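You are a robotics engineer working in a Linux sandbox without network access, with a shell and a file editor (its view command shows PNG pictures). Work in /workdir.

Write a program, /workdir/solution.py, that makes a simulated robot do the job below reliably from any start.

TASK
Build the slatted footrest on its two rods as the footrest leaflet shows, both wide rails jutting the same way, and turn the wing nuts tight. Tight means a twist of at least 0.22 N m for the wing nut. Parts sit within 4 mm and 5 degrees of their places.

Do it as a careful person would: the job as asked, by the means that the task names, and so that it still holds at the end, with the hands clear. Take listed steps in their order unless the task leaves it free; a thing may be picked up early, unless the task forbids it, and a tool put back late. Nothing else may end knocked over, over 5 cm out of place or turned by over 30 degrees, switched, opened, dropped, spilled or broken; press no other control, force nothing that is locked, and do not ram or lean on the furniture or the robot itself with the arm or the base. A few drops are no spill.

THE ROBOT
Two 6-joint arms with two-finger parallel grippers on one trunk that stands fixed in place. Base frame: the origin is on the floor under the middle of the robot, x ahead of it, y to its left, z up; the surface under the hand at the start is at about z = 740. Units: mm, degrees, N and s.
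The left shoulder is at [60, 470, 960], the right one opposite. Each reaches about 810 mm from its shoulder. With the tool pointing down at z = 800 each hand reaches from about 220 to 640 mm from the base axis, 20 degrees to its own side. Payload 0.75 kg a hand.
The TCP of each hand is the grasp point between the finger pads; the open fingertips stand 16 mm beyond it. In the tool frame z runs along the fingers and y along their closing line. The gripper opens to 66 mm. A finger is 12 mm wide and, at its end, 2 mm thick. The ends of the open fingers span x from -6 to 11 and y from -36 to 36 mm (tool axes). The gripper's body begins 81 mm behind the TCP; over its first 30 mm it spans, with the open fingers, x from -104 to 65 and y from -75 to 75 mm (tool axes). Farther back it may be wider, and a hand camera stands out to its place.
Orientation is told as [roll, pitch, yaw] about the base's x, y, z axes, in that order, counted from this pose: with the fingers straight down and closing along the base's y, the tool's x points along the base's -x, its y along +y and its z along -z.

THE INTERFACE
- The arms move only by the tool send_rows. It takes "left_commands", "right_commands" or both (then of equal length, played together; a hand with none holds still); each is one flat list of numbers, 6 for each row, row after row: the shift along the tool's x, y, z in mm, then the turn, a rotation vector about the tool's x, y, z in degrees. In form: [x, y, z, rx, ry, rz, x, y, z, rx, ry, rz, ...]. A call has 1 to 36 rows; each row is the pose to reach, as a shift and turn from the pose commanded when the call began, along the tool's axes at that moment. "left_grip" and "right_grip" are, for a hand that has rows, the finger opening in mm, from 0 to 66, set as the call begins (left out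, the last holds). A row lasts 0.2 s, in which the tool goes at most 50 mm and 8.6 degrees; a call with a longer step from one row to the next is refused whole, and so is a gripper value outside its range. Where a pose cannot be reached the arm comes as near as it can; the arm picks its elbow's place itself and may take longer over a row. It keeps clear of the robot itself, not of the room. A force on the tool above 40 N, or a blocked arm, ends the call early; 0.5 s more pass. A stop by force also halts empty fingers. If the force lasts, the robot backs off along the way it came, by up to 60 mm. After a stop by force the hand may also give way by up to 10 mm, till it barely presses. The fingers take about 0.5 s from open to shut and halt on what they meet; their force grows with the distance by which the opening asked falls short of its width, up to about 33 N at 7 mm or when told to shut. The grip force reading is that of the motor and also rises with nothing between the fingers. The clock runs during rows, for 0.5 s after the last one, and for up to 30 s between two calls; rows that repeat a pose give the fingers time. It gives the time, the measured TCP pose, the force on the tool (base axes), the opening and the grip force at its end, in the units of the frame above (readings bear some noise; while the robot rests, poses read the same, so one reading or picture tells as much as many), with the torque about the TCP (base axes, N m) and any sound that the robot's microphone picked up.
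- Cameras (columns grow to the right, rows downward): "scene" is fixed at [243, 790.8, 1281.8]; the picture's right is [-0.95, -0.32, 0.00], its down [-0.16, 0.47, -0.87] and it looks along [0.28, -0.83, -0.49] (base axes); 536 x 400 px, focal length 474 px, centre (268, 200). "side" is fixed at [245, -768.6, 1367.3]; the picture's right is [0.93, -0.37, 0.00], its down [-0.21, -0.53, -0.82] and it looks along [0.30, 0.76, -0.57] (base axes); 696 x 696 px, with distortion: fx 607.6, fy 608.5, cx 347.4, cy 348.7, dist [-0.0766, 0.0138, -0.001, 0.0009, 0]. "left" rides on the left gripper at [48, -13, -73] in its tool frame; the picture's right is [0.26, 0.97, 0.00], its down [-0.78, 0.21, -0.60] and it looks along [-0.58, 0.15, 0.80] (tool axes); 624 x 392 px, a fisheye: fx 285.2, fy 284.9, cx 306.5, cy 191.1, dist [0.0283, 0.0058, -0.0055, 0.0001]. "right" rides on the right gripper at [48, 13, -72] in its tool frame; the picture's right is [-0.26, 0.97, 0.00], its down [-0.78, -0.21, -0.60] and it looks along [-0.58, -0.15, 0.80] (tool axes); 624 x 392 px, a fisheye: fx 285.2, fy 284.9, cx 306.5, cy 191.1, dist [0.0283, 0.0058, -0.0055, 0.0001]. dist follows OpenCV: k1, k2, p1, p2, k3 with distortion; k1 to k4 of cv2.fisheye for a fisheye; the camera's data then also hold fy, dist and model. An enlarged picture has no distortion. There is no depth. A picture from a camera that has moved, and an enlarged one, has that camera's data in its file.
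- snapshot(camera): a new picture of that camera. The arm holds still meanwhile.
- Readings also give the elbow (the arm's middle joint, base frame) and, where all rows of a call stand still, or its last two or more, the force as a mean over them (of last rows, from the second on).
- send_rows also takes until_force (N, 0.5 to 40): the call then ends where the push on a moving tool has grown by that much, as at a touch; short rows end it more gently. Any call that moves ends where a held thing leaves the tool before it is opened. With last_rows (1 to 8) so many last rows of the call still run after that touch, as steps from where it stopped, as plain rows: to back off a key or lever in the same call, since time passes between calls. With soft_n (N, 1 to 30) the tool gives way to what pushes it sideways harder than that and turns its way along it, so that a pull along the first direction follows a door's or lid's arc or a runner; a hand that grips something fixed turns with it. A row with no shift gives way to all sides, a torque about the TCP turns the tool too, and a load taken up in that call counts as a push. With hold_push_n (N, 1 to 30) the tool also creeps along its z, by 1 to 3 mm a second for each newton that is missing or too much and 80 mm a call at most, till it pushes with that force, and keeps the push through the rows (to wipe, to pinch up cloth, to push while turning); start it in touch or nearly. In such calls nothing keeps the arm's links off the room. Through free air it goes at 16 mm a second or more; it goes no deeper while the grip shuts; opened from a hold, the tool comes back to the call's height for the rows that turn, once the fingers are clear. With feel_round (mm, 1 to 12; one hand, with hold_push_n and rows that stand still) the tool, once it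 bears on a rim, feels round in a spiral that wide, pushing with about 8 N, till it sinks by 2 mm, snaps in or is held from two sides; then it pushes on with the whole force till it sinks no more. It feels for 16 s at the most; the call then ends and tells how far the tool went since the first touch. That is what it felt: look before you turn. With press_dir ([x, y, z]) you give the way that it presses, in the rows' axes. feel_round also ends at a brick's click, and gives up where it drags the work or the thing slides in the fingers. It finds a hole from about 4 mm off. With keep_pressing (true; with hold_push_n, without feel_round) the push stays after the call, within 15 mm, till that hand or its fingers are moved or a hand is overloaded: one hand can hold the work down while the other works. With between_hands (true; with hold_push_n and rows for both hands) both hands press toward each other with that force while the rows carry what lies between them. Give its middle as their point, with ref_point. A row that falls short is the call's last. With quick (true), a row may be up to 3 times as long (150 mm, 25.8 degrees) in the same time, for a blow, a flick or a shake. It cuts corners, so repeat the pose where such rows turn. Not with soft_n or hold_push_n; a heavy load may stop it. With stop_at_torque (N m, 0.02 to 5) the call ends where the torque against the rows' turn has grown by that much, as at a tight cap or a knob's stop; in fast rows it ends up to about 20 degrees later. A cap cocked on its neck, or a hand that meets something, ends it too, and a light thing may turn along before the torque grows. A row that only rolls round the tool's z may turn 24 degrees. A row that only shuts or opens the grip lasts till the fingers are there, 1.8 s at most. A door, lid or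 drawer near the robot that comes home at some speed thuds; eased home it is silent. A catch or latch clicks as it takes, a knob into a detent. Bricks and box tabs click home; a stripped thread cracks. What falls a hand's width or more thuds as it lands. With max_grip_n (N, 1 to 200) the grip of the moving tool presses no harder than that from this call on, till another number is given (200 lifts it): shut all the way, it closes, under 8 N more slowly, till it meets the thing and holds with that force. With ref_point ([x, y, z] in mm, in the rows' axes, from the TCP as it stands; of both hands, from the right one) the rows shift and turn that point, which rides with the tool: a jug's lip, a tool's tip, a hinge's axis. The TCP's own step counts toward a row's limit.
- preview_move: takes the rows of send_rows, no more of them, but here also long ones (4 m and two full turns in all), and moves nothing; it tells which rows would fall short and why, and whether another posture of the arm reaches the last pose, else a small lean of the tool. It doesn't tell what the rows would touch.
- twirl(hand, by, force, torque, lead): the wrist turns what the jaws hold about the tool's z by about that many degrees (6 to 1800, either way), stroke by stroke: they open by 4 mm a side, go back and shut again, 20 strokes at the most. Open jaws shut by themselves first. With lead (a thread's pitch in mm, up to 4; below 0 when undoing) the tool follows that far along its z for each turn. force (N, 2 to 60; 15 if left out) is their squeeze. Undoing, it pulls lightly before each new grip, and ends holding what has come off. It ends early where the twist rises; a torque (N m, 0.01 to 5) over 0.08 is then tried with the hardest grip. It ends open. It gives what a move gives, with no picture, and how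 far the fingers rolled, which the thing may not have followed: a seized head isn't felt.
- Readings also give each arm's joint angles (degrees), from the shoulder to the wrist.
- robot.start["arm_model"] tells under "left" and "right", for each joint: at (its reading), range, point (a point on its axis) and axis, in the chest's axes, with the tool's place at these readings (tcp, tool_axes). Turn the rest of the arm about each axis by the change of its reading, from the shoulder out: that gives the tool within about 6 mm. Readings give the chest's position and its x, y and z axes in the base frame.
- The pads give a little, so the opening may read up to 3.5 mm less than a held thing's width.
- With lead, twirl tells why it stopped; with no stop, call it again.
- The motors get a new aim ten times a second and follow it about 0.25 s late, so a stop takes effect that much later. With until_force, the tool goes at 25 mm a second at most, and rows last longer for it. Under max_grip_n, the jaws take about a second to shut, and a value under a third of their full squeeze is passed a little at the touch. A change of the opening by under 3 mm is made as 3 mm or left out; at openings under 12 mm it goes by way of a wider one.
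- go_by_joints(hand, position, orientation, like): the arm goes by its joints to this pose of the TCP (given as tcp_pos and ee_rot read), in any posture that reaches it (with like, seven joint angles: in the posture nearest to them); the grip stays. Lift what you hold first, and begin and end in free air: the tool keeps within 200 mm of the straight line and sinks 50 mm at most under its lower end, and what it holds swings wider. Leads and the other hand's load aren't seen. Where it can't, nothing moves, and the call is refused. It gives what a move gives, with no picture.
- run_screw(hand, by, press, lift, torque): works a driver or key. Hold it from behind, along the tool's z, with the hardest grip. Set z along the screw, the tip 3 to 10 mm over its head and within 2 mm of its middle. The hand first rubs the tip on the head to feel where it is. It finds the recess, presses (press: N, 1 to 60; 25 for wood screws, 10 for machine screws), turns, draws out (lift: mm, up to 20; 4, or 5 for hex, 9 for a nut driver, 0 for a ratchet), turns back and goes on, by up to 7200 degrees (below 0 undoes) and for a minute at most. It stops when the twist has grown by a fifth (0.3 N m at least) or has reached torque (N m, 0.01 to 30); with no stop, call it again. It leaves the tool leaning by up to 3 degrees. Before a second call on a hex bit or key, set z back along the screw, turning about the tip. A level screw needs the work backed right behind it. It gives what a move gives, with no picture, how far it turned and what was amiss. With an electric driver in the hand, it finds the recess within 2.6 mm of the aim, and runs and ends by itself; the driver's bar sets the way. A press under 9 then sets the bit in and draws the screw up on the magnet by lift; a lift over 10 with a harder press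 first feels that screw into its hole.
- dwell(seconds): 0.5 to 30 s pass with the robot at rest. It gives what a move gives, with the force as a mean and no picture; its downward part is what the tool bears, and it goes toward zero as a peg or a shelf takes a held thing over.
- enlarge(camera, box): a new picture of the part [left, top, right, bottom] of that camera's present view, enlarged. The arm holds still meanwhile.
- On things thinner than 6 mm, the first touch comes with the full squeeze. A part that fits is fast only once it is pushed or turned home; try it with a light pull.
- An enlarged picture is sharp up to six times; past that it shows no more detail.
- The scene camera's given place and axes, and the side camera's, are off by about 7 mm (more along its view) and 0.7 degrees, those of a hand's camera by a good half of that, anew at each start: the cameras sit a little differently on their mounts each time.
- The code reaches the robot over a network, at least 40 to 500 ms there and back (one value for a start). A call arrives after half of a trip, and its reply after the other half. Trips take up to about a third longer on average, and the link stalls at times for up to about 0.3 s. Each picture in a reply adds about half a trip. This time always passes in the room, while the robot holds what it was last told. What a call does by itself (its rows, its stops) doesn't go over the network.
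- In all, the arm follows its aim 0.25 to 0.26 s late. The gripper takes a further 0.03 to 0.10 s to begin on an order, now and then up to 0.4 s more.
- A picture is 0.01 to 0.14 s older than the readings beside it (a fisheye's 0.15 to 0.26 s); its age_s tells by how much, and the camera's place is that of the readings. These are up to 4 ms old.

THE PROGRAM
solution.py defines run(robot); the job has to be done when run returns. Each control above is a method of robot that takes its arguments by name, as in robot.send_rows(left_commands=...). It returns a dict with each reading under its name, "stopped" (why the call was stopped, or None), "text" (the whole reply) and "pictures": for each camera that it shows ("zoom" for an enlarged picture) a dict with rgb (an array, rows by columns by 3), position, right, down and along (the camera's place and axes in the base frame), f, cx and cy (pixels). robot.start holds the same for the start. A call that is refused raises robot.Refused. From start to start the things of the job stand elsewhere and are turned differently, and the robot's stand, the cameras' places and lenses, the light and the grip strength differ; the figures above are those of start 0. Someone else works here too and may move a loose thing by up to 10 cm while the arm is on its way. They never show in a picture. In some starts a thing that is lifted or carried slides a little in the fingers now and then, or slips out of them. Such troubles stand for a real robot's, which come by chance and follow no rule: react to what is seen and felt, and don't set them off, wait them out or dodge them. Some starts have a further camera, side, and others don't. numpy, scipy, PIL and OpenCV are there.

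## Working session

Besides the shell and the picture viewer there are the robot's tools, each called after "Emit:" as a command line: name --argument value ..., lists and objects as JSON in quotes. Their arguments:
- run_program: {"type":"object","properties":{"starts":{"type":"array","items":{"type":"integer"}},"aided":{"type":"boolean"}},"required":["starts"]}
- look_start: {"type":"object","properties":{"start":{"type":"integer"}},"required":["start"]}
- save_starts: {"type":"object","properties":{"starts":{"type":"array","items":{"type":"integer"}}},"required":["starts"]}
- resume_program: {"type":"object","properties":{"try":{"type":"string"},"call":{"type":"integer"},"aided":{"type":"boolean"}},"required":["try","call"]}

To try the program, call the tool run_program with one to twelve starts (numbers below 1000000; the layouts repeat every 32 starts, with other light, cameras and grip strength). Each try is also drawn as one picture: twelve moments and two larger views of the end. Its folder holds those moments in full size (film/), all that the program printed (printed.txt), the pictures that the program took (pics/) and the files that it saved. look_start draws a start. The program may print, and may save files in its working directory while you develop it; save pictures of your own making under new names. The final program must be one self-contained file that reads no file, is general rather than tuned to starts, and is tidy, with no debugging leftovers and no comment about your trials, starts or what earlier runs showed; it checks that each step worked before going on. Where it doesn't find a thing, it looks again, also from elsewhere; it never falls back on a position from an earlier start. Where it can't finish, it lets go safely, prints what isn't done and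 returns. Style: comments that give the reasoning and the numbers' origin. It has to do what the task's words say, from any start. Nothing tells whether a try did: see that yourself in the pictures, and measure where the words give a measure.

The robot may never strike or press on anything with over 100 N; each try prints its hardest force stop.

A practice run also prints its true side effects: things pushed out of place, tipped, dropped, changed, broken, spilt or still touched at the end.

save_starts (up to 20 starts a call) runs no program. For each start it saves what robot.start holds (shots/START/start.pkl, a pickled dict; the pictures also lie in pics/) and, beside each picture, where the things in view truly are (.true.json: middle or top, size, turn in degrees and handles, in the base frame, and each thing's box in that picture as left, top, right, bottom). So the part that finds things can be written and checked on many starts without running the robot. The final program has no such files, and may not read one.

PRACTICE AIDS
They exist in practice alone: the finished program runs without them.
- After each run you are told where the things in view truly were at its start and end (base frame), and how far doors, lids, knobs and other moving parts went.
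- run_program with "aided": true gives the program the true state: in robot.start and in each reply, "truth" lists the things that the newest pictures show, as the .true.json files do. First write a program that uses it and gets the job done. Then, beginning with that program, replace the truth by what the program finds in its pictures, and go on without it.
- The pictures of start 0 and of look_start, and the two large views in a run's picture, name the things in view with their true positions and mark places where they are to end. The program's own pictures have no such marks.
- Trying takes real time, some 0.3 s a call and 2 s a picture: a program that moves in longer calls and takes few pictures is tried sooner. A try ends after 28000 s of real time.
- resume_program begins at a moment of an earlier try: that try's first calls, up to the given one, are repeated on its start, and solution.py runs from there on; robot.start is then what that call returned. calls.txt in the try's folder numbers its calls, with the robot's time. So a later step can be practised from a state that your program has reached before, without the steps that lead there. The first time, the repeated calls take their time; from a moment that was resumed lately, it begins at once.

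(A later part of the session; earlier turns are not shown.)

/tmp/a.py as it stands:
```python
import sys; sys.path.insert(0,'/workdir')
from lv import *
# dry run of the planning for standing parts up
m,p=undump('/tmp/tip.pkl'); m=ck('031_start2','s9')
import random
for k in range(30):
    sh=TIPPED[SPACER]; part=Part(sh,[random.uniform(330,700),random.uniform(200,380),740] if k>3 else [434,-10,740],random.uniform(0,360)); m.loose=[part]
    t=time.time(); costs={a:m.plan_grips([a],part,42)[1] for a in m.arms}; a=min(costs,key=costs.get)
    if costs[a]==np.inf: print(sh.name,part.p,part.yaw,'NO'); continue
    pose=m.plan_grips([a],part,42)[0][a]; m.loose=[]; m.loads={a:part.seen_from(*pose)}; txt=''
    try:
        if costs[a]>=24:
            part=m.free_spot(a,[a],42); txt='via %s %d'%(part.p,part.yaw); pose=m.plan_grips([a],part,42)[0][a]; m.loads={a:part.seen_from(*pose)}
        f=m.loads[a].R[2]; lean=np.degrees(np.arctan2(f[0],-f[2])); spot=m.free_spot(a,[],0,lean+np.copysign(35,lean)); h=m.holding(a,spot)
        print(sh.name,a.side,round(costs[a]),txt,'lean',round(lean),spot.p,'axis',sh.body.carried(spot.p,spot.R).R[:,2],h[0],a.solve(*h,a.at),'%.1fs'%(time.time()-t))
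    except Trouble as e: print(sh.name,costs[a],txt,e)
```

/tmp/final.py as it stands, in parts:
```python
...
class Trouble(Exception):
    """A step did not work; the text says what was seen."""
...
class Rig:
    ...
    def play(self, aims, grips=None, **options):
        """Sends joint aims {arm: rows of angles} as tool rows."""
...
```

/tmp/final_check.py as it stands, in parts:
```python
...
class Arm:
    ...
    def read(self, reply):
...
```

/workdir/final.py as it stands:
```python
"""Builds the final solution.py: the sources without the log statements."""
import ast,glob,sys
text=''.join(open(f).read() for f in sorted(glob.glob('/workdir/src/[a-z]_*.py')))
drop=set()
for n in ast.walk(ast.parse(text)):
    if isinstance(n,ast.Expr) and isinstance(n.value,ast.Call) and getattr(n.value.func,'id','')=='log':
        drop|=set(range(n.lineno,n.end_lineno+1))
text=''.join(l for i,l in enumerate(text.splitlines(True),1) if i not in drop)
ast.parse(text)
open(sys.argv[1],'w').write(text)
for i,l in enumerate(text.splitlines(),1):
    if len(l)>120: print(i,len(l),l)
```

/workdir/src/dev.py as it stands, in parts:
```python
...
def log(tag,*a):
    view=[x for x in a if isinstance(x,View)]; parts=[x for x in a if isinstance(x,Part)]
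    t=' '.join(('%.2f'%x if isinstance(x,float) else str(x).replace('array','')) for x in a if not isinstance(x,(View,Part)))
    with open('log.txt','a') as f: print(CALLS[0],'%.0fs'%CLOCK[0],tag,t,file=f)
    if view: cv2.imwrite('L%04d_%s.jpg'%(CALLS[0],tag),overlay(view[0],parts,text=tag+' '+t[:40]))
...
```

```bash
cd /workdir; cat > /tmp/head.txt <<'EOF'
"""Builds the slatted footrest: on the base rail's two rods go spacers, a slat, spacers, a slat, spacers, the second
wide rail and two wing nuts, which are turned tight.

The arms are soft and their readings are some degrees off, while a hole leaves its rod only 1 mm of play. So:

1. Both hand cameras survey the table. The same pictures calibrate the arms and show where the parts lie.
2. Each part is looked at again just before it is gripped, and once more in the hand. A part that lies badly, or on
   the other arm's side, is first laid down in the middle of the table. Bars go onto the rods with both hands.
3. The camera that has measured the part in the hand also sights the rod, so that its own errors drop out. How far
   the part then sinks tells whether it has entered, and a last picture whether it is down in its place.
4. The nuts are turned by half turns until the wrist meets a twist well above the one that is asked.

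A step that fails raises Trouble. The hands then let go safely, survey the table anew and try the step again.
"""
EOF
cat /tmp/head.txt src/a_base.py > /tmp/a.py && cp /tmp/a.py src/a_base.py
python3 final.py solution.py; python3 -m pyflakes solution.py 2>&1 | head; wc -l solution.py; grep -nEi "log\(|open\(|pickle|truth|trial|debug|start [0-9]|earlier run" solution.py; python3 -c "import runpy; d=runpy.run_path('solution.py'); print(d['run'])"; md5sum solution.py; cp solution.py /tmp/final_v1.py; rm -rf /tmp/src_bak6; cp -r src /tmp/src_bak6
```

```text
python3.13: No module named pyflakes
1698 solution.py
568:    shades = np.log(view.colours(strip, 0.8 * step / pixel).reshape(3, *line.shape).mean(0) + 15)
649:                shades = np.log(view.colours(self.grid) + 8)
<function run at 0x7f8a35935b20>
f5ef133a8e17210571657b75e8ad7cb5  solution.py
```

Emit:
run_program --starts '[200,201,202,203,204,205,206,207,208,209,210,211]'

```text
start 200: the program ran to its end; ended at 1657 s after 1035 calls; force stops 0; side effects: none; picture: runs/046_start200/film.png
truly, at the start (base frame, mm): round spacer middle [469.0, 193.0, 750.0], turned 115.0 degrees; round spacer middle [544.0, 340.0, 750.0], turned 58.0 degrees; footrest slat middle [538.0, -182.0, 750.0], turned 174.0 degrees; round spacer middle [702.0, 135.0, 750.0], turned 98.0 degrees; round spacer middle [550.0, 247.0, 750.0], turned 96.0 degrees; footrest slat middle [582.0, -270.0, 750.0], turned -179.0 degrees; round spacer middle [644.0, 197.0, 750.0], turned 84.0 degrees; round spacer middle [675.0, 256.0, 750.0], turned 100.0 degrees; wide beech rail middle [606.0, -360.0, 750.0], turned -176.0 degrees; wing nut middle [402.0, 213.0, 752.0], turned 120.0 degrees; wing nut middle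 [432.0, 299.0, 752.0], turned 91.0 degrees; locking peg middle [469.0, 574.0, 760.0], turned 90.0 degrees; end stop middle [602.0, -695.0, 753.0], turned -90.0 degrees; locking peg middle [469.0, 526.0, 760.0], turned 90.0 degrees; tote side middle [541.0, 580.0, 788.0], turned -90.0 degrees; peg rest middle [472.0, 550.0, 750.0], turned -90.0 degrees
truly, at the end (base frame, mm): round spacer middle [548.0, 141.0, 850.0], turned 122.0 degrees; round spacer middle [547.0, -79.0, 810.0], turned -2.0 degrees; footrest slat middle [548.0, 31.0, 830.0], turned -90.0 degrees; round spacer middle [547.0, -79.0, 850.0], turned 61.0 degrees; round spacer middle [547.0, -79.0, 770.0], turned 43.0 degrees; footrest slat middle [548.0, 31.0, 790.0], turned -90.0 degrees; round spacer middle [548.0, 141.0, 770.0], turned 79.0 degrees; round spacer middle [547.0, 140.0, 810.0], turned 77.0 degrees; wide beech rail middle [557.0, 31.0, 870.0], turned -90.0 degrees; wing nut middle [547.0, 141.0, 892.0], turned 94.0 degrees; wing nut middle [547.0, -79.0, 892.0], turned -174.0 degrees; locking peg middle [469.0, 526.0, 760.0], turned 90.0 degrees; peg rest middle [472.0, 550.0, 750.0], turned -90.0 degrees; locking peg middle [469.0, 574.0, 760.0], turned 90.0 degrees; tote side middle [541.0, 580.0, 788.0], turned -90.0 degrees; tote side middle [593.0, 580.0, 788.0], turned -90.0 degrees
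The footrest is built and both wing nuts are tight.

start 201: the program ran to its end; ended at 2010 s after 1243 calls; force stops 1, the hardest at 40 N; side effects: none; picture: runs/046_start201/film.png
truly, at the start (base frame, mm): round spacer middle [527.0, 252.0, 750.0], turned 88.0 degrees; round spacer middle [449.0, 252.0, 750.0], turned 106.0 degrees; footrest slat middle [582.0, -185.0, 750.0], turned 180.0 degrees; round spacer middle [702.0, 166.0, 750.0], turned 76.0 degrees; round spacer middle [611.0, 299.0, 750.0], turned 93.0 degrees; footrest slat middle [592.0, -256.0, 750.0], turned 176.0 degrees; round spacer middle [719.0, 245.0, 750.0], turned 86.0 degrees; round spacer middle [627.0, 369.0, 750.0], turned 85.0 degrees; wide beech rail middle [598.0, -339.0, 750.0], turned 178.0 degrees; wing nut middle [388.0, 160.0, 752.0], turned 133.0 degrees; wing nut middle [485.0, 338.0, 752.0], turned 96.0 degrees; rail with two rods middle [557.0, 30.0, 817.0], turned -90.0 degrees
truly, at the end (base frame, mm): round spacer middle [548.0, 141.0, 850.0], turned 77.0 degrees; round spacer middle [547.0, -79.0, 850.0], turned 63.0 degrees; footrest slat middle [548.0, 32.0, 830.0], turned -90.0 degrees; round spacer middle [547.0, -79.0, 810.0], turned 59.0 degrees; round spacer middle [547.0, -79.0, 770.0], turned 42.0 degrees; footrest slat middle [547.0, 31.0, 790.0], turned -90.0 degrees; round spacer middle [547.0, 142.0, 770.0], turned 76.0 degrees; round spacer middle [548.0, 141.0, 810.0], turned 58.0 degrees; wide beech rail middle [557.0, 31.0, 870.0], turned -90.0 degrees; wing nut middle [548.0, 141.0, 892.0], turned 107.0 degrees; wing nut middle [547.0, -79.0, 892.0], turned -175.0 degrees; locking peg middle [469.0,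 526.0, 760.0], turned 90.0 degrees; peg rest middle [472.0, 550.0, 750.0], turned -90.0 degrees; locking peg middle [469.0, 574.0, 760.0], turned 90.0 degrees; tote side middle [541.0, 580.0, 788.0], turned -90.0 degrees; tote side middle [593.0, 580.0, 788.0], turned -90.0 degrees
Trouble: the left rod is not where it was
Trouble: a move was stopped in row 8 (left hand): the force on the tool passed its limit at 40 N (the readings are from after the stop); the commanded pose is now the measured one
Gripping the nut anew: a move was stopped in row 2 (right hand): the held thing left the tool; the commanded pose is now the measured one
The footrest is built and both wing nuts are tight.

start 202: the program ran to its end; ended at 1732 s after 1151 calls; force stops 0; side effects: none; picture: runs/046_start202/film.png
truly, at the start (base frame, mm): round spacer middle [454.0, 201.0, 750.0], turned 93.0 degrees; round spacer middle [515.0, 300.0, 750.0], turned 76.0 degrees; footrest slat middle [559.0, -174.0, 750.0], turned 175.0 degrees; round spacer middle [664.0, 120.0, 750.0], turned 80.0 degrees; round spacer middle [601.0, 315.0, 750.0], turned 95.0 degrees; footrest slat middle [574.0, -250.0, 750.0], turned -178.0 degrees; round spacer middle [595.0, 236.0, 750.0], turned 94.0 degrees; round spacer middle [684.0, 229.0, 750.0], turned 83.0 degrees; wide beech rail middle [670.0, -322.0, 750.0], turned 179.0 degrees; wing nut middle [382.0, 220.0, 752.0], turned 98.0 degrees; wing nut middle [456.0, 315.0, 752.0], turned 76.0 degrees; rail with two rods middle [557.0, 30.0, 817.0], turned -90.0 degrees; locking peg middle [469.0, 526.0, 760.0], turned 90.0 degrees
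truly, at the end (base frame, mm): round spacer middle [546.0, -80.0, 850.0], turned 36.0 degrees; round spacer middle [546.0, 140.0, 850.0], turned 61.0 degrees; footrest slat middle [547.0, 30.0, 790.0], turned -90.0 degrees; round spacer middle [548.0, 139.0, 770.0], turned 78.0 degrees; round spacer middle [546.0, -80.0, 810.0], turned 34.0 degrees; footrest slat middle [546.0, 31.0, 830.0], turned -90.0 degrees; round spacer middle [546.0, -79.0, 770.0], turned 46.0 degrees; round spacer middle [547.0, 141.0, 810.0], turned 78.0 degrees; wide beech rail middle [556.0, 30.0, 870.0], turned -90.0 degrees; wing nut middle [547.0, 140.0, 892.0], turned 112.0 degrees; wing nut middle [546.0, -80.0, 892.0], turned 20.0 degrees; locking peg middle [469.0, 526.0, 760.0], turned 90.0 degrees; peg rest middle [472.0, 550.0, 750.0], turned -90.0 degrees; locking peg middle [469.0, 575.0, 760.0], turned 90.0 degrees; tote side middle [541.0, 580.0, 788.0], turned -90.0 degrees; tote side middle [593.0, 580.0, 788.0], turned -90.0 degrees
Trouble: the spacer is not where it was seen
Gripping the nut anew: the jaws shut to 18.3 mm on the wing nut
Gripping the nut anew: a move was stopped in row 1 (right hand): the held thing left the tool; the commanded pose is now the measured one
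The footrest is built and both wing nuts are tight.

start 203: the program ran to its end; ended at 2006 s after 1137 calls; force stops 0; side effects: none; picture: runs/046_start203/film.png
truly, at the start (base frame, mm): round spacer middle [484.0, 245.0, 750.0], turned 102.0 degrees; round spacer middle [545.0, 315.0, 750.0], turned 107.0 degrees; footrest slat middle [574.0, -184.0, 750.0], turned -179.0 degrees; round spacer middle [606.0, 252.0, 750.0], turned 116.0 degrees; round spacer middle [611.0, 318.0, 750.0], turned 93.0 degrees; footrest slat middle [647.0, -269.0, 750.0], turned 180.0 degrees; round spacer middle [655.0, 174.0, 750.0], turned 98.0 degrees; round spacer middle [712.0, 276.0, 750.0], turned 59.0 degrees; wide beech rail middle [650.0, -354.0, 750.0], turned 174.0 degrees; wing nut middle [423.0, 185.0, 752.0], turned 83.0 degrees; wing nut middle [409.0, 347.0, 752.0], turned 86.0 degrees; rail with two rods middle [557.0, 30.0, 817.0], turned -90.0 degrees; locking peg middle [469.0, 526.0, 760.0], turned 90.0 degrees
truly, at the end (base frame, mm): round spacer middle [546.0, -80.0, 850.0], turned 63.0 degrees; round spacer middle [547.0, 140.0, 850.0], turned 93.0 degrees; footrest slat middle [547.0, 30.0, 790.0], turned -90.0 degrees; round spacer middle [546.0, -81.0, 770.0], turned 60.0 degrees; round spacer middle [546.0, -80.0, 810.0], turned 45.0 degrees; footrest slat middle [547.0, 30.0, 830.0], turned -90.0 degrees; round spacer middle [548.0, 139.0, 770.0], turned 100.0 degrees; round spacer middle [547.0, 140.0, 810.0], turned 30.0 degrees; wide beech rail middle [556.0, 30.0, 870.0], turned -90.0 degrees; wing nut middle [548.0, 139.0, 892.0], turned 118.0 degrees; wing nut middle [546.0, -81.0, 892.0], turned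 -176.0 degrees; locking peg middle [469.0, 526.0, 760.0], turned 90.0 degrees; peg rest middle [472.0, 550.0, 750.0], turned -90.0 degrees; locking peg middle [469.0, 574.0, 760.0], turned 90.0 degrees; tote side middle [541.0, 580.0, 788.0], turned -90.0 degrees; tote side middle [593.0, 580.0, 788.0], turned -90.0 degrees
Trouble: the spacer is not where it was seen
Gripping the nut anew: the jaws shut to 23.0 mm on the wing nut
Gripping the nut anew: the jaws shut to 23.0 mm on the wing nut
Gripping the nut anew: the jaws shut to 21.6 mm on the wing nut
Gripping the nut anew: a move was stopped in row 5 (right hand): the held thing left the tool; the commanded pose is now the measured one
The footrest is built and both wing nuts are tight.

start 204: the program ran to its end; ended at 1877 s after 1152 calls; force stops 0; side effects: none; picture: runs/046_start204/film.png
truly, at the start (base frame, mm): round spacer middle [541.0, 253.0, 750.0], turned 73.0 degrees; round spacer middle [501.0, 342.0, 750.0], turned 81.0 degrees; footrest slat middle [590.0, -192.0, 750.0], turned 180.0 degrees; round spacer middle [631.0, 120.0, 750.0], turned 123.0 degrees; round spacer middle [607.0, 315.0, 750.0], turned 110.0 degrees; footrest slat middle [568.0, -255.0, 750.0], turned -178.0 degrees; round spacer middle [643.0, 234.0, 750.0], turned 110.0 degrees; round spacer middle [729.0, 337.0, 750.0], turned 107.0 degrees; wide beech rail middle [443.0, -331.0, 750.0], turned -178.0 degrees; wing nut middle [460.0, 176.0, 752.0], turned 138.0 degrees; wing nut middle [440.0, 242.0, 752.0], turned 143.0 degrees; rail with two rods middle [557.0, 30.0, 817.0], turned -90.0 degrees; locking peg middle [469.0, 574.0, 760.0], turned 90.0 degrees; locking peg middle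 [469.0, 526.0, 760.0], turned 90.0 degrees; peg rest middle [472.0, 550.0, 750.0], turned -90.0 degrees; tote side middle [541.0, 580.0, 788.0], turned -90.0 degrees
truly, at the end (base frame, mm): round spacer middle [547.0, 141.0, 850.0], turned 68.0 degrees; round spacer middle [548.0, -78.0, 850.0], turned 9.0 degrees; footrest slat middle [548.0, 31.0, 790.0], turned -90.0 degrees; round spacer middle [547.0, 141.0, 770.0], turned 124.0 degrees; round spacer middle [548.0, -78.0, 810.0], turned 58.0 degrees; footrest slat middle [548.0, 30.0, 830.0], turned -90.0 degrees; round spacer middle [548.0, -79.0, 770.0], turned 60.0 degrees; round spacer middle [547.0, 142.0, 810.0], turned 79.0 degrees; wide beech rail middle [557.0, 31.0, 870.0], turned -90.0 degrees; wing nut middle [548.0, -79.0, 892.0], turned -4.0 degrees; wing nut middle [548.0, 141.0, 892.0], turned 93.0 degrees; locking peg middle [469.0, 526.0, 760.0], turned 90.0 degrees; peg rest middle [472.0, 550.0, 750.0], turned -90.0 degrees; locking peg middle [469.0, 574.0, 760.0], turned 90.0 degrees; tote side middle [541.0, 580.0, 788.0], turned -90.0 degrees; tote side middle [593.0, 580.0, 788.0], turned -90.0 degrees
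Trouble: a move was stopped in row 5 (right hand): the held thing left the tool; the commanded pose is now the measured one
Gripping the nut anew: a move was stopped in row 2 (left hand): the held thing left the tool; the commanded pose is now the measured one
The footrest is built and both wing nuts are tight.

start 205: the program ran to its end; ended at 1750 s after 1155 calls; force stops 0; side effects: none; picture: runs/046_start205/film.png
truly, at the start (base frame, mm): round spacer middle [507.0, 253.0, 750.0], turned 77.0 degrees; round spacer middle [511.0, 319.0, 750.0], turned 129.0 degrees; footrest slat middle [558.0, -183.0, 750.0], turned 177.0 degrees; round spacer middle [665.0, 179.0, 750.0], turned 88.0 degrees; round spacer middle [611.0, 288.0, 750.0], turned 107.0 degrees; footrest slat middle [562.0, -256.0, 750.0], turned -177.0 degrees; round spacer middle [628.0, 122.0, 750.0], turned 72.0 degrees; round spacer middle [734.0, 325.0, 750.0], turned 117.0 degrees; wide beech rail middle [624.0, -340.0, 750.0], turned -176.0 degrees; wing nut middle [441.0, 144.0, 752.0], turned 101.0 degrees; wing nut middle [342.0, 292.0, 752.0], turned 102.0 degrees; rail with two rods middle [557.0, 30.0, 817.0], turned -90.0 degrees; locking peg middle [469.0, 526.0, 760.0], turned 90.0 degrees; peg rest middle [472.0, 550.0, 750.0], turned -90.0 degrees; locking peg middle [469.0, 575.0, 760.0], turned 90.0 degrees
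truly, at the end (base frame, mm): round spacer middle [547.0, 140.0, 850.0], turned 34.0 degrees; round spacer middle [546.0, -80.0, 850.0], turned 108.0 degrees; footrest slat middle [546.0, 31.0, 790.0], turned -90.0 degrees; round spacer middle [546.0, -80.0, 770.0], turned 37.0 degrees; round spacer middle [547.0, 141.0, 810.0], turned 91.0 degrees; footrest slat middle [547.0, 30.0, 830.0], turned -90.0 degrees; round spacer middle [547.0, 141.0, 770.0], turned 79.0 degrees; round spacer middle [546.0, -80.0, 810.0], turned 61.0 degrees; wide beech rail middle [556.0, 30.0, 870.0], turned -90.0 degrees; wing nut middle [546.0, -80.0, 892.0], turned 3.0 degrees; wing nut middle [548.0, 140.0, 892.0], turned 109.0 degrees; locking peg middle [469.0, 526.0, 760.0], turned 90.0 degrees; peg rest middle [472.0, 550.0, 750.0], turned -90.0 degrees; locking peg middle [469.0, 575.0, 760.0], turned 90.0 degrees; tote side middle [541.0, 580.0, 788.0], turned -90.0 degrees; tote side middle [593.0, 580.0, 788.0], turned -90.0 degrees
Trouble: the spacer is not where it was seen
Gripping the nut anew: the jaws shut to 18.9 mm on the wing nut
Gripping the nut anew: the jaws shut to 18.9 mm on the wing nut
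Gripping the nut anew: the jaws shut to 18.9 mm on the wing nut
Gripping the nut anew: the jaws shut to 21.6 mm on the wing nut
The footrest is built and both wing nuts are tight.

start 206: the program ran to its end; ended at 1730 s after 1053 calls; force stops 0; side effects: none; picture: runs/046_start206/film.png
truly, at the start (base frame, mm): round spacer middle [444.0, 235.0, 750.0], turned 94.0 degrees; round spacer middle [479.0, 317.0, 750.0], turned 111.0 degrees; footrest slat middle [567.0, -185.0, 750.0], turned -176.0 degrees; round spacer middle [550.0, 295.0, 750.0], turned 92.0 degrees; round spacer middle [614.0, 289.0, 750.0], turned 66.0 degrees; footrest slat middle [563.0, -254.0, 750.0], turned 178.0 degrees; round spacer middle [682.0, 167.0, 750.0], turned 79.0 degrees; round spacer middle [723.0, 330.0, 750.0], turned 88.0 degrees; wide beech rail middle [691.0, -337.0, 750.0], turned 178.0 degrees; wing nut middle [451.0, 107.0, 752.0], turned 70.0 degrees; wing nut middle [579.0, 371.0, 752.0], turned 106.0 degrees; rail with two rods middle [557.0, 30.0, 817.0], turned -90.0 degrees; locking peg middle [469.0, 526.0, 760.0], turned 90.0 degrees; peg rest middle [472.0, 550.0, 750.0], turned -90.0 degrees; locking peg middle [469.0, 575.0, 760.0], turned 90.0 degrees; tote side middle [541.0, 580.0, 788.0], turned -90.0 degrees
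truly, at the end (base frame, mm): round spacer middle [547.0, 141.0, 850.0], turned 79.0 degrees; round spacer middle [545.0, -80.0, 850.0], turned 60.0 degrees; footrest slat middle [546.0, 30.0, 790.0], turned -90.0 degrees; round spacer middle [546.0, -80.0, 810.0], turned 43.0 degrees; round spacer middle [547.0, 140.0, 810.0], turned 46.0 degrees; footrest slat middle [546.0, 30.0, 830.0], turned -90.0 degrees; round spacer middle [548.0, 140.0, 770.0], turned 76.0 degrees; round spacer middle [546.0, -80.0, 770.0], turned 36.0 degrees; wide beech rail middle [556.0, 30.0, 870.0], turned -90.0 degrees; wing nut middle [546.0, -80.0, 892.0], turned 0.0 degrees; wing nut middle [548.0, 140.0, 892.0], turned 108.0 degrees; locking peg middle [469.0, 526.0, 760.0], turned 90.0 degrees; peg rest middle [472.0, 550.0, 750.0], turned -90.0 degrees; locking peg middle [469.0, 575.0, 760.0], turned 90.0 degrees; tote side middle [541.0, 580.0, 788.0], turned -90.0 degrees; tote side middle [593.0, 580.0, 788.0], turned -90.0 degrees
The footrest is built and both wing nuts are tight.

start 207: the program ran to its end; ended at 1691 s after 1098 calls; force stops 0; side effects: none; picture: runs/046_start207/film.png
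truly, at the start (base frame, mm): round spacer middle [444.0, 133.0, 750.0], turned 114.0 degrees; round spacer middle [487.0, 260.0, 750.0], turned 59.0 degrees; footrest slat middle [559.0, -183.0, 750.0], turned -174.0 degrees; round spacer middle [559.0, 259.0, 750.0], turned 110.0 degrees; round spacer middle [570.0, 366.0, 750.0], turned 60.0 degrees; footrest slat middle [587.0, -261.0, 750.0], turned 179.0 degrees; round spacer middle [665.0, 175.0, 750.0], turned 86.0 degrees; round spacer middle [618.0, 264.0, 750.0], turned 93.0 degrees; wide beech rail middle [533.0, -337.0, 750.0], turned 176.0 degrees; wing nut middle [378.0, 179.0, 752.0], turned 106.0 degrees; wing nut middle [349.0, 277.0, 752.0], turned 77.0 degrees; rail with two rods middle [557.0, 30.0, 817.0], turned -90.0 degrees
truly, at the end (base frame, mm): round spacer middle [547.0, 139.0, 850.0], turned 123.0 degrees; round spacer middle [545.0, -81.0, 850.0], turned 14.0 degrees; footrest slat middle [547.0, 30.0, 790.0], turned -90.0 degrees; round spacer middle [546.0, -81.0, 770.0], turned 63.0 degrees; round spacer middle [546.0, -79.0, 810.0], turned -3.0 degrees; footrest slat middle [546.0, 29.0, 830.0], turned -90.0 degrees; round spacer middle [548.0, 140.0, 770.0], turned 78.0 degrees; round spacer middle [548.0, 139.0, 810.0], turned 80.0 degrees; wide beech rail middle [556.0, 29.0, 870.0], turned -90.0 degrees; wing nut middle [548.0, 140.0, 892.0], turned 101.0 degrees; wing nut middle [546.0, -80.0, 892.0], turned 167.0 degrees; locking peg middle [469.0, 526.0, 760.0], turned 90.0 degrees; peg rest middle [472.0, 550.0, 750.0], turned -90.0 degrees; locking peg middle [469.0, 574.0, 760.0], turned 90.0 degrees; tote side middle [541.0, 580.0, 788.0], turned -90.0 degrees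; tote side middle [593.0, 580.0, 788.0], turned -90.0 degrees
Trouble: the wide rail is not where it was seen
The footrest is built and both wing nuts are tight.

start 208: the program ran to its end; ended at 1746 s after 1088 calls; force stops 0; side effects: none; picture: runs/046_start208/film.png
truly, at the start (base frame, mm): round spacer middle [408.0, 210.0, 750.0], turned 117.0 degrees; round spacer middle [662.0, 181.0, 750.0], turned 105.0 degrees; footrest slat middle [559.0, -187.0, 750.0], turned 179.0 degrees; round spacer middle [603.0, 256.0, 750.0], turned 97.0 degrees; round spacer middle [546.0, 323.0, 750.0], turned 103.0 degrees; footrest slat middle [517.0, -259.0, 750.0], turned -176.0 degrees; round spacer middle [682.0, 242.0, 750.0], turned 105.0 degrees; round spacer middle [647.0, 342.0, 750.0], turned 118.0 degrees; wide beech rail middle [540.0, -348.0, 750.0], turned -178.0 degrees; wing nut middle [378.0, 121.0, 752.0], turned 93.0 degrees; wing nut middle [471.0, 294.0, 752.0], turned 90.0 degrees; rail with two rods middle [557.0, 30.0, 817.0], turned -90.0 degrees; locking peg middle [469.0, 526.0, 760.0], turned 90.0 degrees
truly, at the end (base frame, mm): round spacer middle [545.0, -80.0, 850.0], turned 97.0 degrees; round spacer middle [547.0, 139.0, 770.0], turned 81.0 degrees; footrest slat middle [546.0, 29.0, 790.0], turned -91.0 degrees; round spacer middle [546.0, -81.0, 770.0], turned 39.0 degrees; round spacer middle [547.0, 140.0, 850.0], turned 79.0 degrees; footrest slat middle [546.0, 29.0, 830.0], turned -90.0 degrees; round spacer middle [546.0, -80.0, 810.0], turned 64.0 degrees; round spacer middle [547.0, 140.0, 810.0], turned 98.0 degrees; wide beech rail middle [556.0, 29.0, 870.0], turned -90.0 degrees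; wing nut middle [548.0, 140.0, 892.0], turned 111.0 degrees; wing nut middle [546.0, -80.0, 892.0], turned -171.0 degrees; locking peg middle [469.0, 526.0, 760.0], turned 90.0 degrees; peg rest middle [472.0, 550.0, 750.0], turned -90.0 degrees; locking peg middle [469.0, 575.0, 760.0], turned 90.0 degrees; tote side middle [541.0, 580.0, 788.0], turned -90.0 degrees; tote side middle [593.0, 580.0, 788.0], turned -90.0 degrees
Trouble: the right hand did not get where it was sent
Gripping the nut anew: the jaws shut to 19.1 mm on the wing nut
Gripping the nut anew: a move was stopped in row 1 (left hand): the held thing left the tool; the commanded pose is now the measured one
Gripping the nut anew: the jaws shut to 4.3 mm on the wing nut
Gripping the nut anew: the jaws shut to 4.9 mm on the wing nut
Gripping the nut anew: a move was stopped in row 1 (right hand): the held thing left the tool; the commanded pose is now the measured one
The footrest is built and both wing nuts are tight.

start 209: the program ran to its end; ended at 1934 s after 1109 calls; force stops 0; side effects: none; picture: runs/046_start209/film.png
truly, at the start (base frame, mm): round spacer middle [418.0, 251.0, 750.0], turned 116.0 degrees; round spacer middle [517.0, 271.0, 750.0], turned 115.0 degrees; footrest slat middle [568.0, -186.0, 750.0], turned -176.0 degrees; round spacer middle [671.0, 154.0, 750.0], turned 89.0 degrees; round spacer middle [607.0, 300.0, 750.0], turned 117.0 degrees; footrest slat middle [576.0, -278.0, 750.0], turned -178.0 degrees; round spacer middle [692.0, 256.0, 750.0], turned 99.0 degrees; round spacer middle [691.0, 337.0, 750.0], turned 83.0 degrees; wide beech rail middle [496.0, -371.0, 750.0], turned 179.0 degrees; wing nut middle [445.0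, 142.0, 752.0], turned 141.0 degrees; wing nut middle [451.0, 317.0, 752.0], turned 113.0 degrees; rail with two rods middle [557.0, 30.0, 817.0], turned -90.0 degrees; locking peg middle [469.0, 526.0, 760.0], turned 90.0 degrees; peg rest middle [472.0, 550.0, 750.0], turned -90.0 degrees
truly, at the end (base frame, mm): round spacer middle [546.0, -78.0, 850.0], turned 89.0 degrees; round spacer middle [548.0, 140.0, 850.0], turned 103.0 degrees; footrest slat middle [547.0, 30.0, 790.0], turned -90.0 degrees; round spacer middle [548.0, 140.0, 770.0], turned 79.0 degrees; round spacer middle [546.0, -79.0, 810.0], turned 59.0 degrees; footrest slat middle [547.0, 30.0, 830.0], turned -90.0 degrees; round spacer middle [546.0, -79.0, 770.0], turned 42.0 degrees; round spacer middle [547.0, 141.0, 810.0], turned 78.0 degrees; wide beech rail middle [557.0, 31.0, 870.0], turned -91.0 degrees; wing nut middle [548.0, 141.0, 892.0], turned 104.0 degrees; wing nut middle [546.0, -79.0, 892.0], turned 170.0 degrees; locking peg middle [469.0, 526.0, 760.0], turned 90.0 degrees; peg rest middle [472.0, 550.0, 750.0], turned -90.0 degrees; locking peg middle [469.0, 575.0, 760.0], turned 90.0 degrees; tote side middle [541.0, 580.0, 788.0], turned -90.0 degrees; tote side middle [593.0, 580.0, 788.0], turned -90.0 degrees
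Trouble: the wing nut is not where it was seen
Gripping the nut anew: a move was stopped in row 5 (right hand): the held thing left the tool; the commanded pose is now the measured one
The footrest is built and both wing nuts are tight.

start 210: the program ran to its end; ended at 1707 s after 1042 calls; force stops 0; side effects: none; picture: runs/046_start210/film.png
truly, at the start (base frame, mm): round spacer middle [456.0, 187.0, 750.0], turned 57.0 degrees; round spacer middle [540.0, 311.0, 750.0], turned 80.0 degrees; footrest slat middle [686.0, -184.0, 750.0], turned 177.0 degrees; round spacer middle [664.0, 148.0, 750.0], turned 78.0 degrees; round spacer middle [596.0, 240.0, 750.0], turned 100.0 degrees; footrest slat middle [580.0, -262.0, 750.0], turned -180.0 degrees; round spacer middle [601.0, 317.0, 750.0], turned 87.0 degrees; round spacer middle [684.0, 323.0, 750.0], turned 90.0 degrees; wide beech rail middle [597.0, -358.0, 750.0], turned 177.0 degrees; wing nut middle [374.0, 216.0, 752.0], turned 82.0 degrees; wing nut middle [435.0, 333.0, 752.0], turned 80.0 degrees; rail with two rods middle [557.0, 30.0, 817.0], turned -90.0 degrees
truly, at the end (base frame, mm): round spacer middle [547.0, -79.0, 850.0], turned 15.0 degrees; round spacer middle [547.0, 141.0, 850.0], turned 78.0 degrees; footrest slat middle [547.0, 31.0, 830.0], turned -90.0 degrees; round spacer middle [548.0, 140.0, 770.0], turned 77.0 degrees; round spacer middle [548.0, -79.0, 770.0], turned 64.0 degrees; footrest slat middle [547.0, 32.0, 790.0], turned -90.0 degrees; round spacer middle [547.0, -79.0, 810.0], turned 27.0 degrees; round spacer middle [547.0, 141.0, 810.0], turned 76.0 degrees; wide beech rail middle [557.0, 31.0, 870.0], turned -90.0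 degrees; wing nut middle [548.0, 141.0, 892.0], turned 111.0 degrees; wing nut middle [548.0, -79.0, 892.0], turned -175.0 degrees; locking peg middle [469.0, 526.0, 760.0], turned 90.0 degrees; peg rest middle [472.0, 550.0, 750.0], turned -90.0 degrees; locking peg middle [469.0, 575.0, 760.0], turned 90.0 degrees; tote side middle [541.0, 580.0, 788.0], turned -90.0 degrees; tote side middle [593.0, 580.0, 788.0], turned -90.0 degrees
The footrest is built and both wing nuts are tight.

start 211: the program ran to its end; ended at 1693 s after 1093 calls; force stops 0; side effects: none; picture: runs/046_start211/film.png
truly, at the start (base frame, mm): round spacer middle [479.0, 233.0, 750.0], turned 57.0 degrees; round spacer middle [459.0, 334.0, 750.0], turned 121.0 degrees; footrest slat middle [579.0, -171.0, 750.0], turned 178.0 degrees; round spacer middle [688.0, 139.0, 750.0], turned 117.0 degrees; round spacer middle [594.0, 305.0, 750.0], turned 120.0 degrees; footrest slat middle [505.0, -239.0, 750.0], turned -178.0 degrees; round spacer middle [603.0, 234.0, 750.0], turned 65.0 degrees; round spacer middle [559.0, 372.0, 750.0], turned 103.0 degrees; wide beech rail middle [623.0, -334.0, 750.0], turned 175.0 degrees; wing nut middle [382.0, 207.0, 752.0], turned 122.0 degrees; wing nut middle [378.0, 298.0, 752.0], turned 85.0 degrees; rail with two rods middle [557.0, 30.0, 817.0], turned -90.0 degrees; locking peg middle [469.0, 526.0, 760.0], turned 90.0 degrees
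truly, at the end (base frame, mm): round spacer middle [547.0, 141.0, 850.0], turned 55.0 degrees; round spacer middle [546.0, -78.0, 850.0], turned 62.0 degrees; footrest slat middle [547.0, 31.0, 830.0], turned -90.0 degrees; round spacer middle [549.0, 141.0, 770.0], turned 124.0 degrees; round spacer middle [547.0, 140.0, 810.0], turned 110.0 degrees; footrest slat middle [547.0, 30.0, 790.0], turned -90.0 degrees; round spacer middle [547.0, -79.0, 770.0], turned -2.0 degrees; round spacer middle [546.0, -79.0, 810.0], turned 39.0 degrees; wide beech rail middle [556.0, 31.0, 870.0], turned -90.0 degrees; wing nut middle [548.0, 141.0, 892.0], turned 111.0 degrees; wing nut middle [547.0, -79.0, 892.0], turned -174.0 degrees; locking peg middle [469.0, 526.0, 760.0], turned 90.0 degrees; peg rest middle [472.0, 550.0, 750.0], turned -90.0 degrees; locking peg middle [469.0, 574.0, 760.0], turned 90.0 degrees; tote side middle [541.0, 580.0, 788.0], turned -90.0 degrees; tote side middle [593.0, 580.0, 788.0], turned -90.0 degrees
Gripping the nut anew: the jaws shut to 19.1 mm on the wing nut
Gripping the nut anew: a move was stopped in row 1 (right hand): the held thing left the tool; the commanded pose is now the measured one
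The footrest is built and both wing nuts are tight.
```

View /workdir/runs/046_start203/film.png

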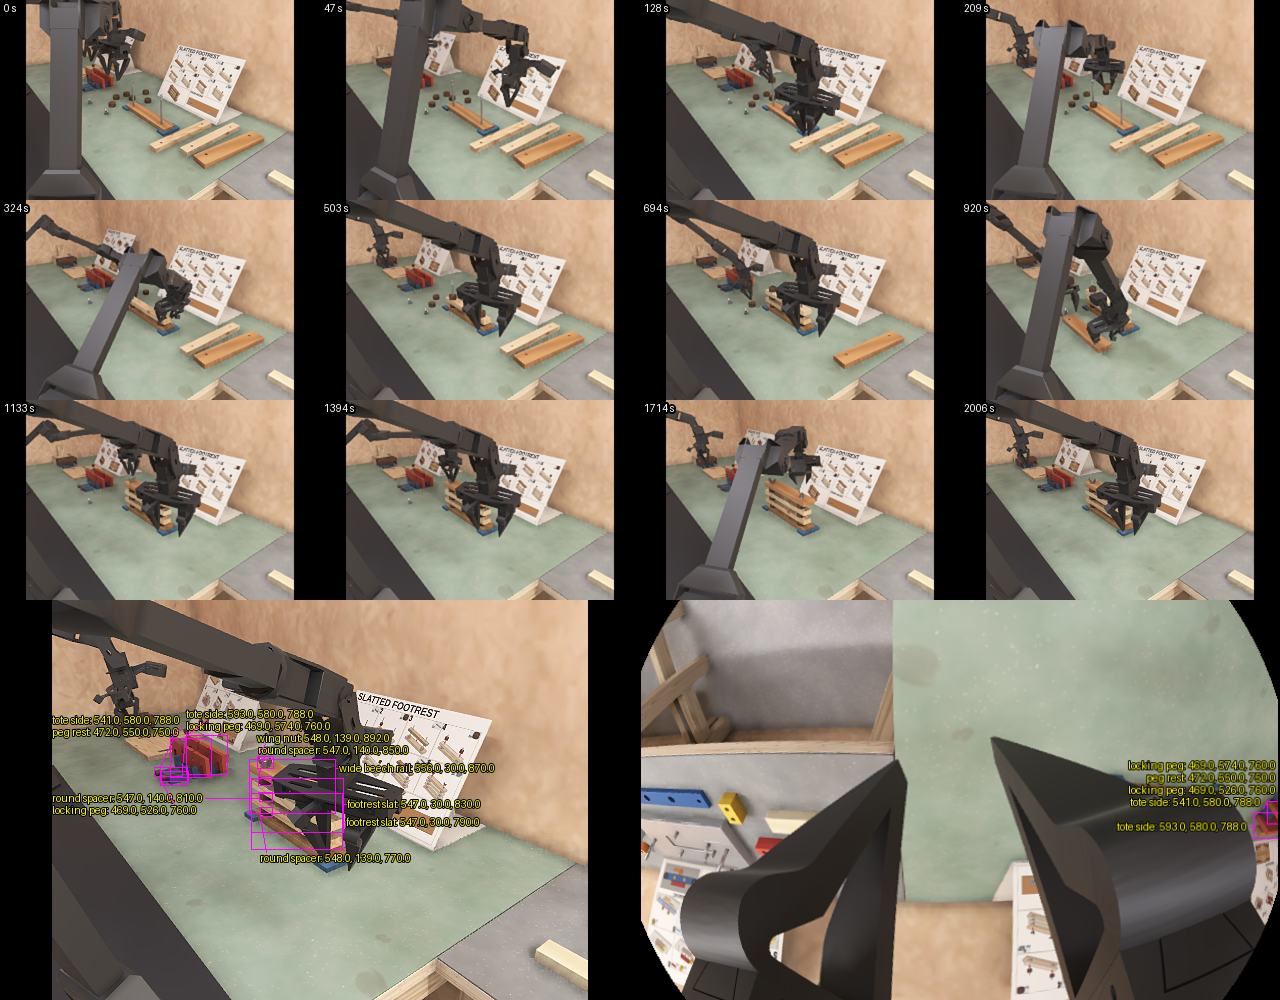

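```bash
cd /workdir; cat > /tmp/phase.py <<'EOF'
import glob,re,numpy as np
for d in sorted(glob.glob('runs/039_*')+glob.glob('runs/041_*')):
    try: L=open(d+'/log.txt').read().splitlines()
    except: continue
    seq={'L':[],'R':[]}; tw={'L':[],'R':[]}; side=None
    for l in L:
        m=re.match(r'\d+ \d+s nut ([\d.]+) \[\s*([-\d.]+)\s+([-\d.]+)\s+([-\d.]+)\s*\] ([-\d.]+)',l)
        if m and float(m[1])>.58:
            side='L' if float(m[3])>0 else 'R'; seq[side].append((float(m[5]),float(m[4])))
        m=re.match(r'\d+ \d+s twist ([-\d.]+) ([-\d.]+) ([-\d.]+)',l)
        if m and side: tw[side].append(float(m[3]))
    out=d[5:]
    for s in 'LR':
        if seq[s]:
            a,b=seq[s][0][0],seq[s][-1][0]
            out+='  %s first %6.1f last %6.1f diff %6.1f n %2d tw %s'%(s,a%180,b%180,(b-a)%180,len(seq[s]),tw[s][-2:])
    print(out)
EOF
python3 /tmp/phase.py
```

```text
039_start114  L first  146.9 last  111.3 diff  144.4 n 17 tw [0.56, 0.62]  R first   40.2 last    5.8 diff  145.5 n 15 tw [0.56, 0.7]
039_start115
039_start116  L first  146.4 last  113.2 diff  146.8 n 15 tw [0.29, 0.58]  R first   38.8 last    7.9 diff  149.1 n 15 tw [0.56, 0.62]
039_start117  L first  125.4 last  116.8 diff  171.4 n 16 tw [0.55, 0.61]  R first   39.6 last   29.8 diff  170.2 n 16 tw [0.54, 0.64]
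039_start118  L first  146.3 last  110.4 diff  144.1 n 17 tw [0.56, 0.61]  R first   39.5 last   10.3 diff  150.7 n 16 tw [0.56, 0.68]
039_start119  L first  146.3 last  100.2 diff  133.9 n 15 tw [0.58, 0.62]  R first   38.3 last  176.4 diff  138.0 n 21 tw [0.16, 0.59]
039_start120  L first  146.0 last   91.4 diff  125.4 n 16 tw [0.58, 0.68]  R first   39.2 last  169.7 diff  130.5 n 16 tw [0.56, 0.69]
039_start121  L first  147.3 last  110.7 diff  143.4 n 15 tw [0.57, 0.68]  R first   38.7 last    5.6 diff  146.9 n 15 tw [0.51, 0.61]
039_start122  L first  146.2 last  110.9 diff  144.8 n 16 tw [0.56, 0.61]  R first   39.9 last   32.0 diff  172.1 n 16 tw [0.57, 0.71]
039_start123  L first  169.0 last  127.1 diff  138.1 n 15 tw [0.58, 0.68]  R first   39.2 last   13.8 diff  154.5 n 18 tw [0.47, 0.6]
039_start124  L first  145.7 last  110.6 diff  144.9 n 15 tw [0.52, 0.64]  R first   37.9 last  154.6 diff  116.6 n 25 tw [0.47, 0.77]
039_start125  L first  146.4 last  110.2 diff  143.7 n 16 tw [0.56, 0.61]  R first   38.4 last    3.5 diff  145.0 n 16 tw [0.48, 0.62]
041_start132  L first  146.2 last  109.5 diff  143.3 n 18 tw [0.56, 0.63]  R first   48.1 last   14.5 diff  146.3 n 15 tw [0.54, 0.66]
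041_start133  L first  131.3 last   97.9 diff  146.6 n 15 tw [0.59, 0.61]  R first   39.9 last    8.6 diff  148.7 n 15 tw [0.39, 0.6]
041_start134  L first  147.0 last  110.8 diff  143.8 n 16 tw [0.56, 0.63]  R first   39.2 last    5.6 diff  146.4 n 15 tw [0.52, 0.6]
041_start137  L first  152.8 last  115.8 diff  143.0 n 16 tw [0.56, 0.62]  R first   38.6 last  168.2 diff  129.6 n 15 tw [0.46, 0.65]
041_start140  L first  148.0 last   95.0 diff  127.0 n 15 tw [0.58, 0.7]  R first   40.7 last    8.2 diff  147.4 n 15 tw [0.55, 0.66]
041_start141
041_start147  L first  145.8 last  111.8 diff  146.0 n 15 tw [0.51, 0.64]  R first   39.0 last  169.1 diff  130.1 n 15 tw [0.5, 0.61]
041_start148  L first  146.9 last   98.0 diff  131.0 n 15 tw [0.54, 0.6]  R first   39.1 last   27.6 diff  168.5 n 17 tw [0.58, 0.66]
041_start154  L first  146.2 last  110.0 diff  143.7 n 15 tw [0.6, 0.66]  R first   39.4 last    7.0 diff  147.7 n 17 tw [0.56, 0.67]
041_start156  L first  146.3 last  110.9 diff  144.6 n 15 tw [0.52, 0.64]  R first   22.7 last  169.2 diff  146.5 n 15 tw [0.6, 0.69]
041_start158  L first  146.6 last   94.0 diff  127.4 n 15 tw [0.57, 0.66]  R first   63.2 last   36.3 diff  153.0 n 18 tw [0.58, 0.64]
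041_start159  L first  145.9 last  110.8 diff  144.9 n 16 tw [0.56, 0.61]  R first   38.7 last    0.7 diff  142.0 n 16 tw [0.57, 0.62]
```

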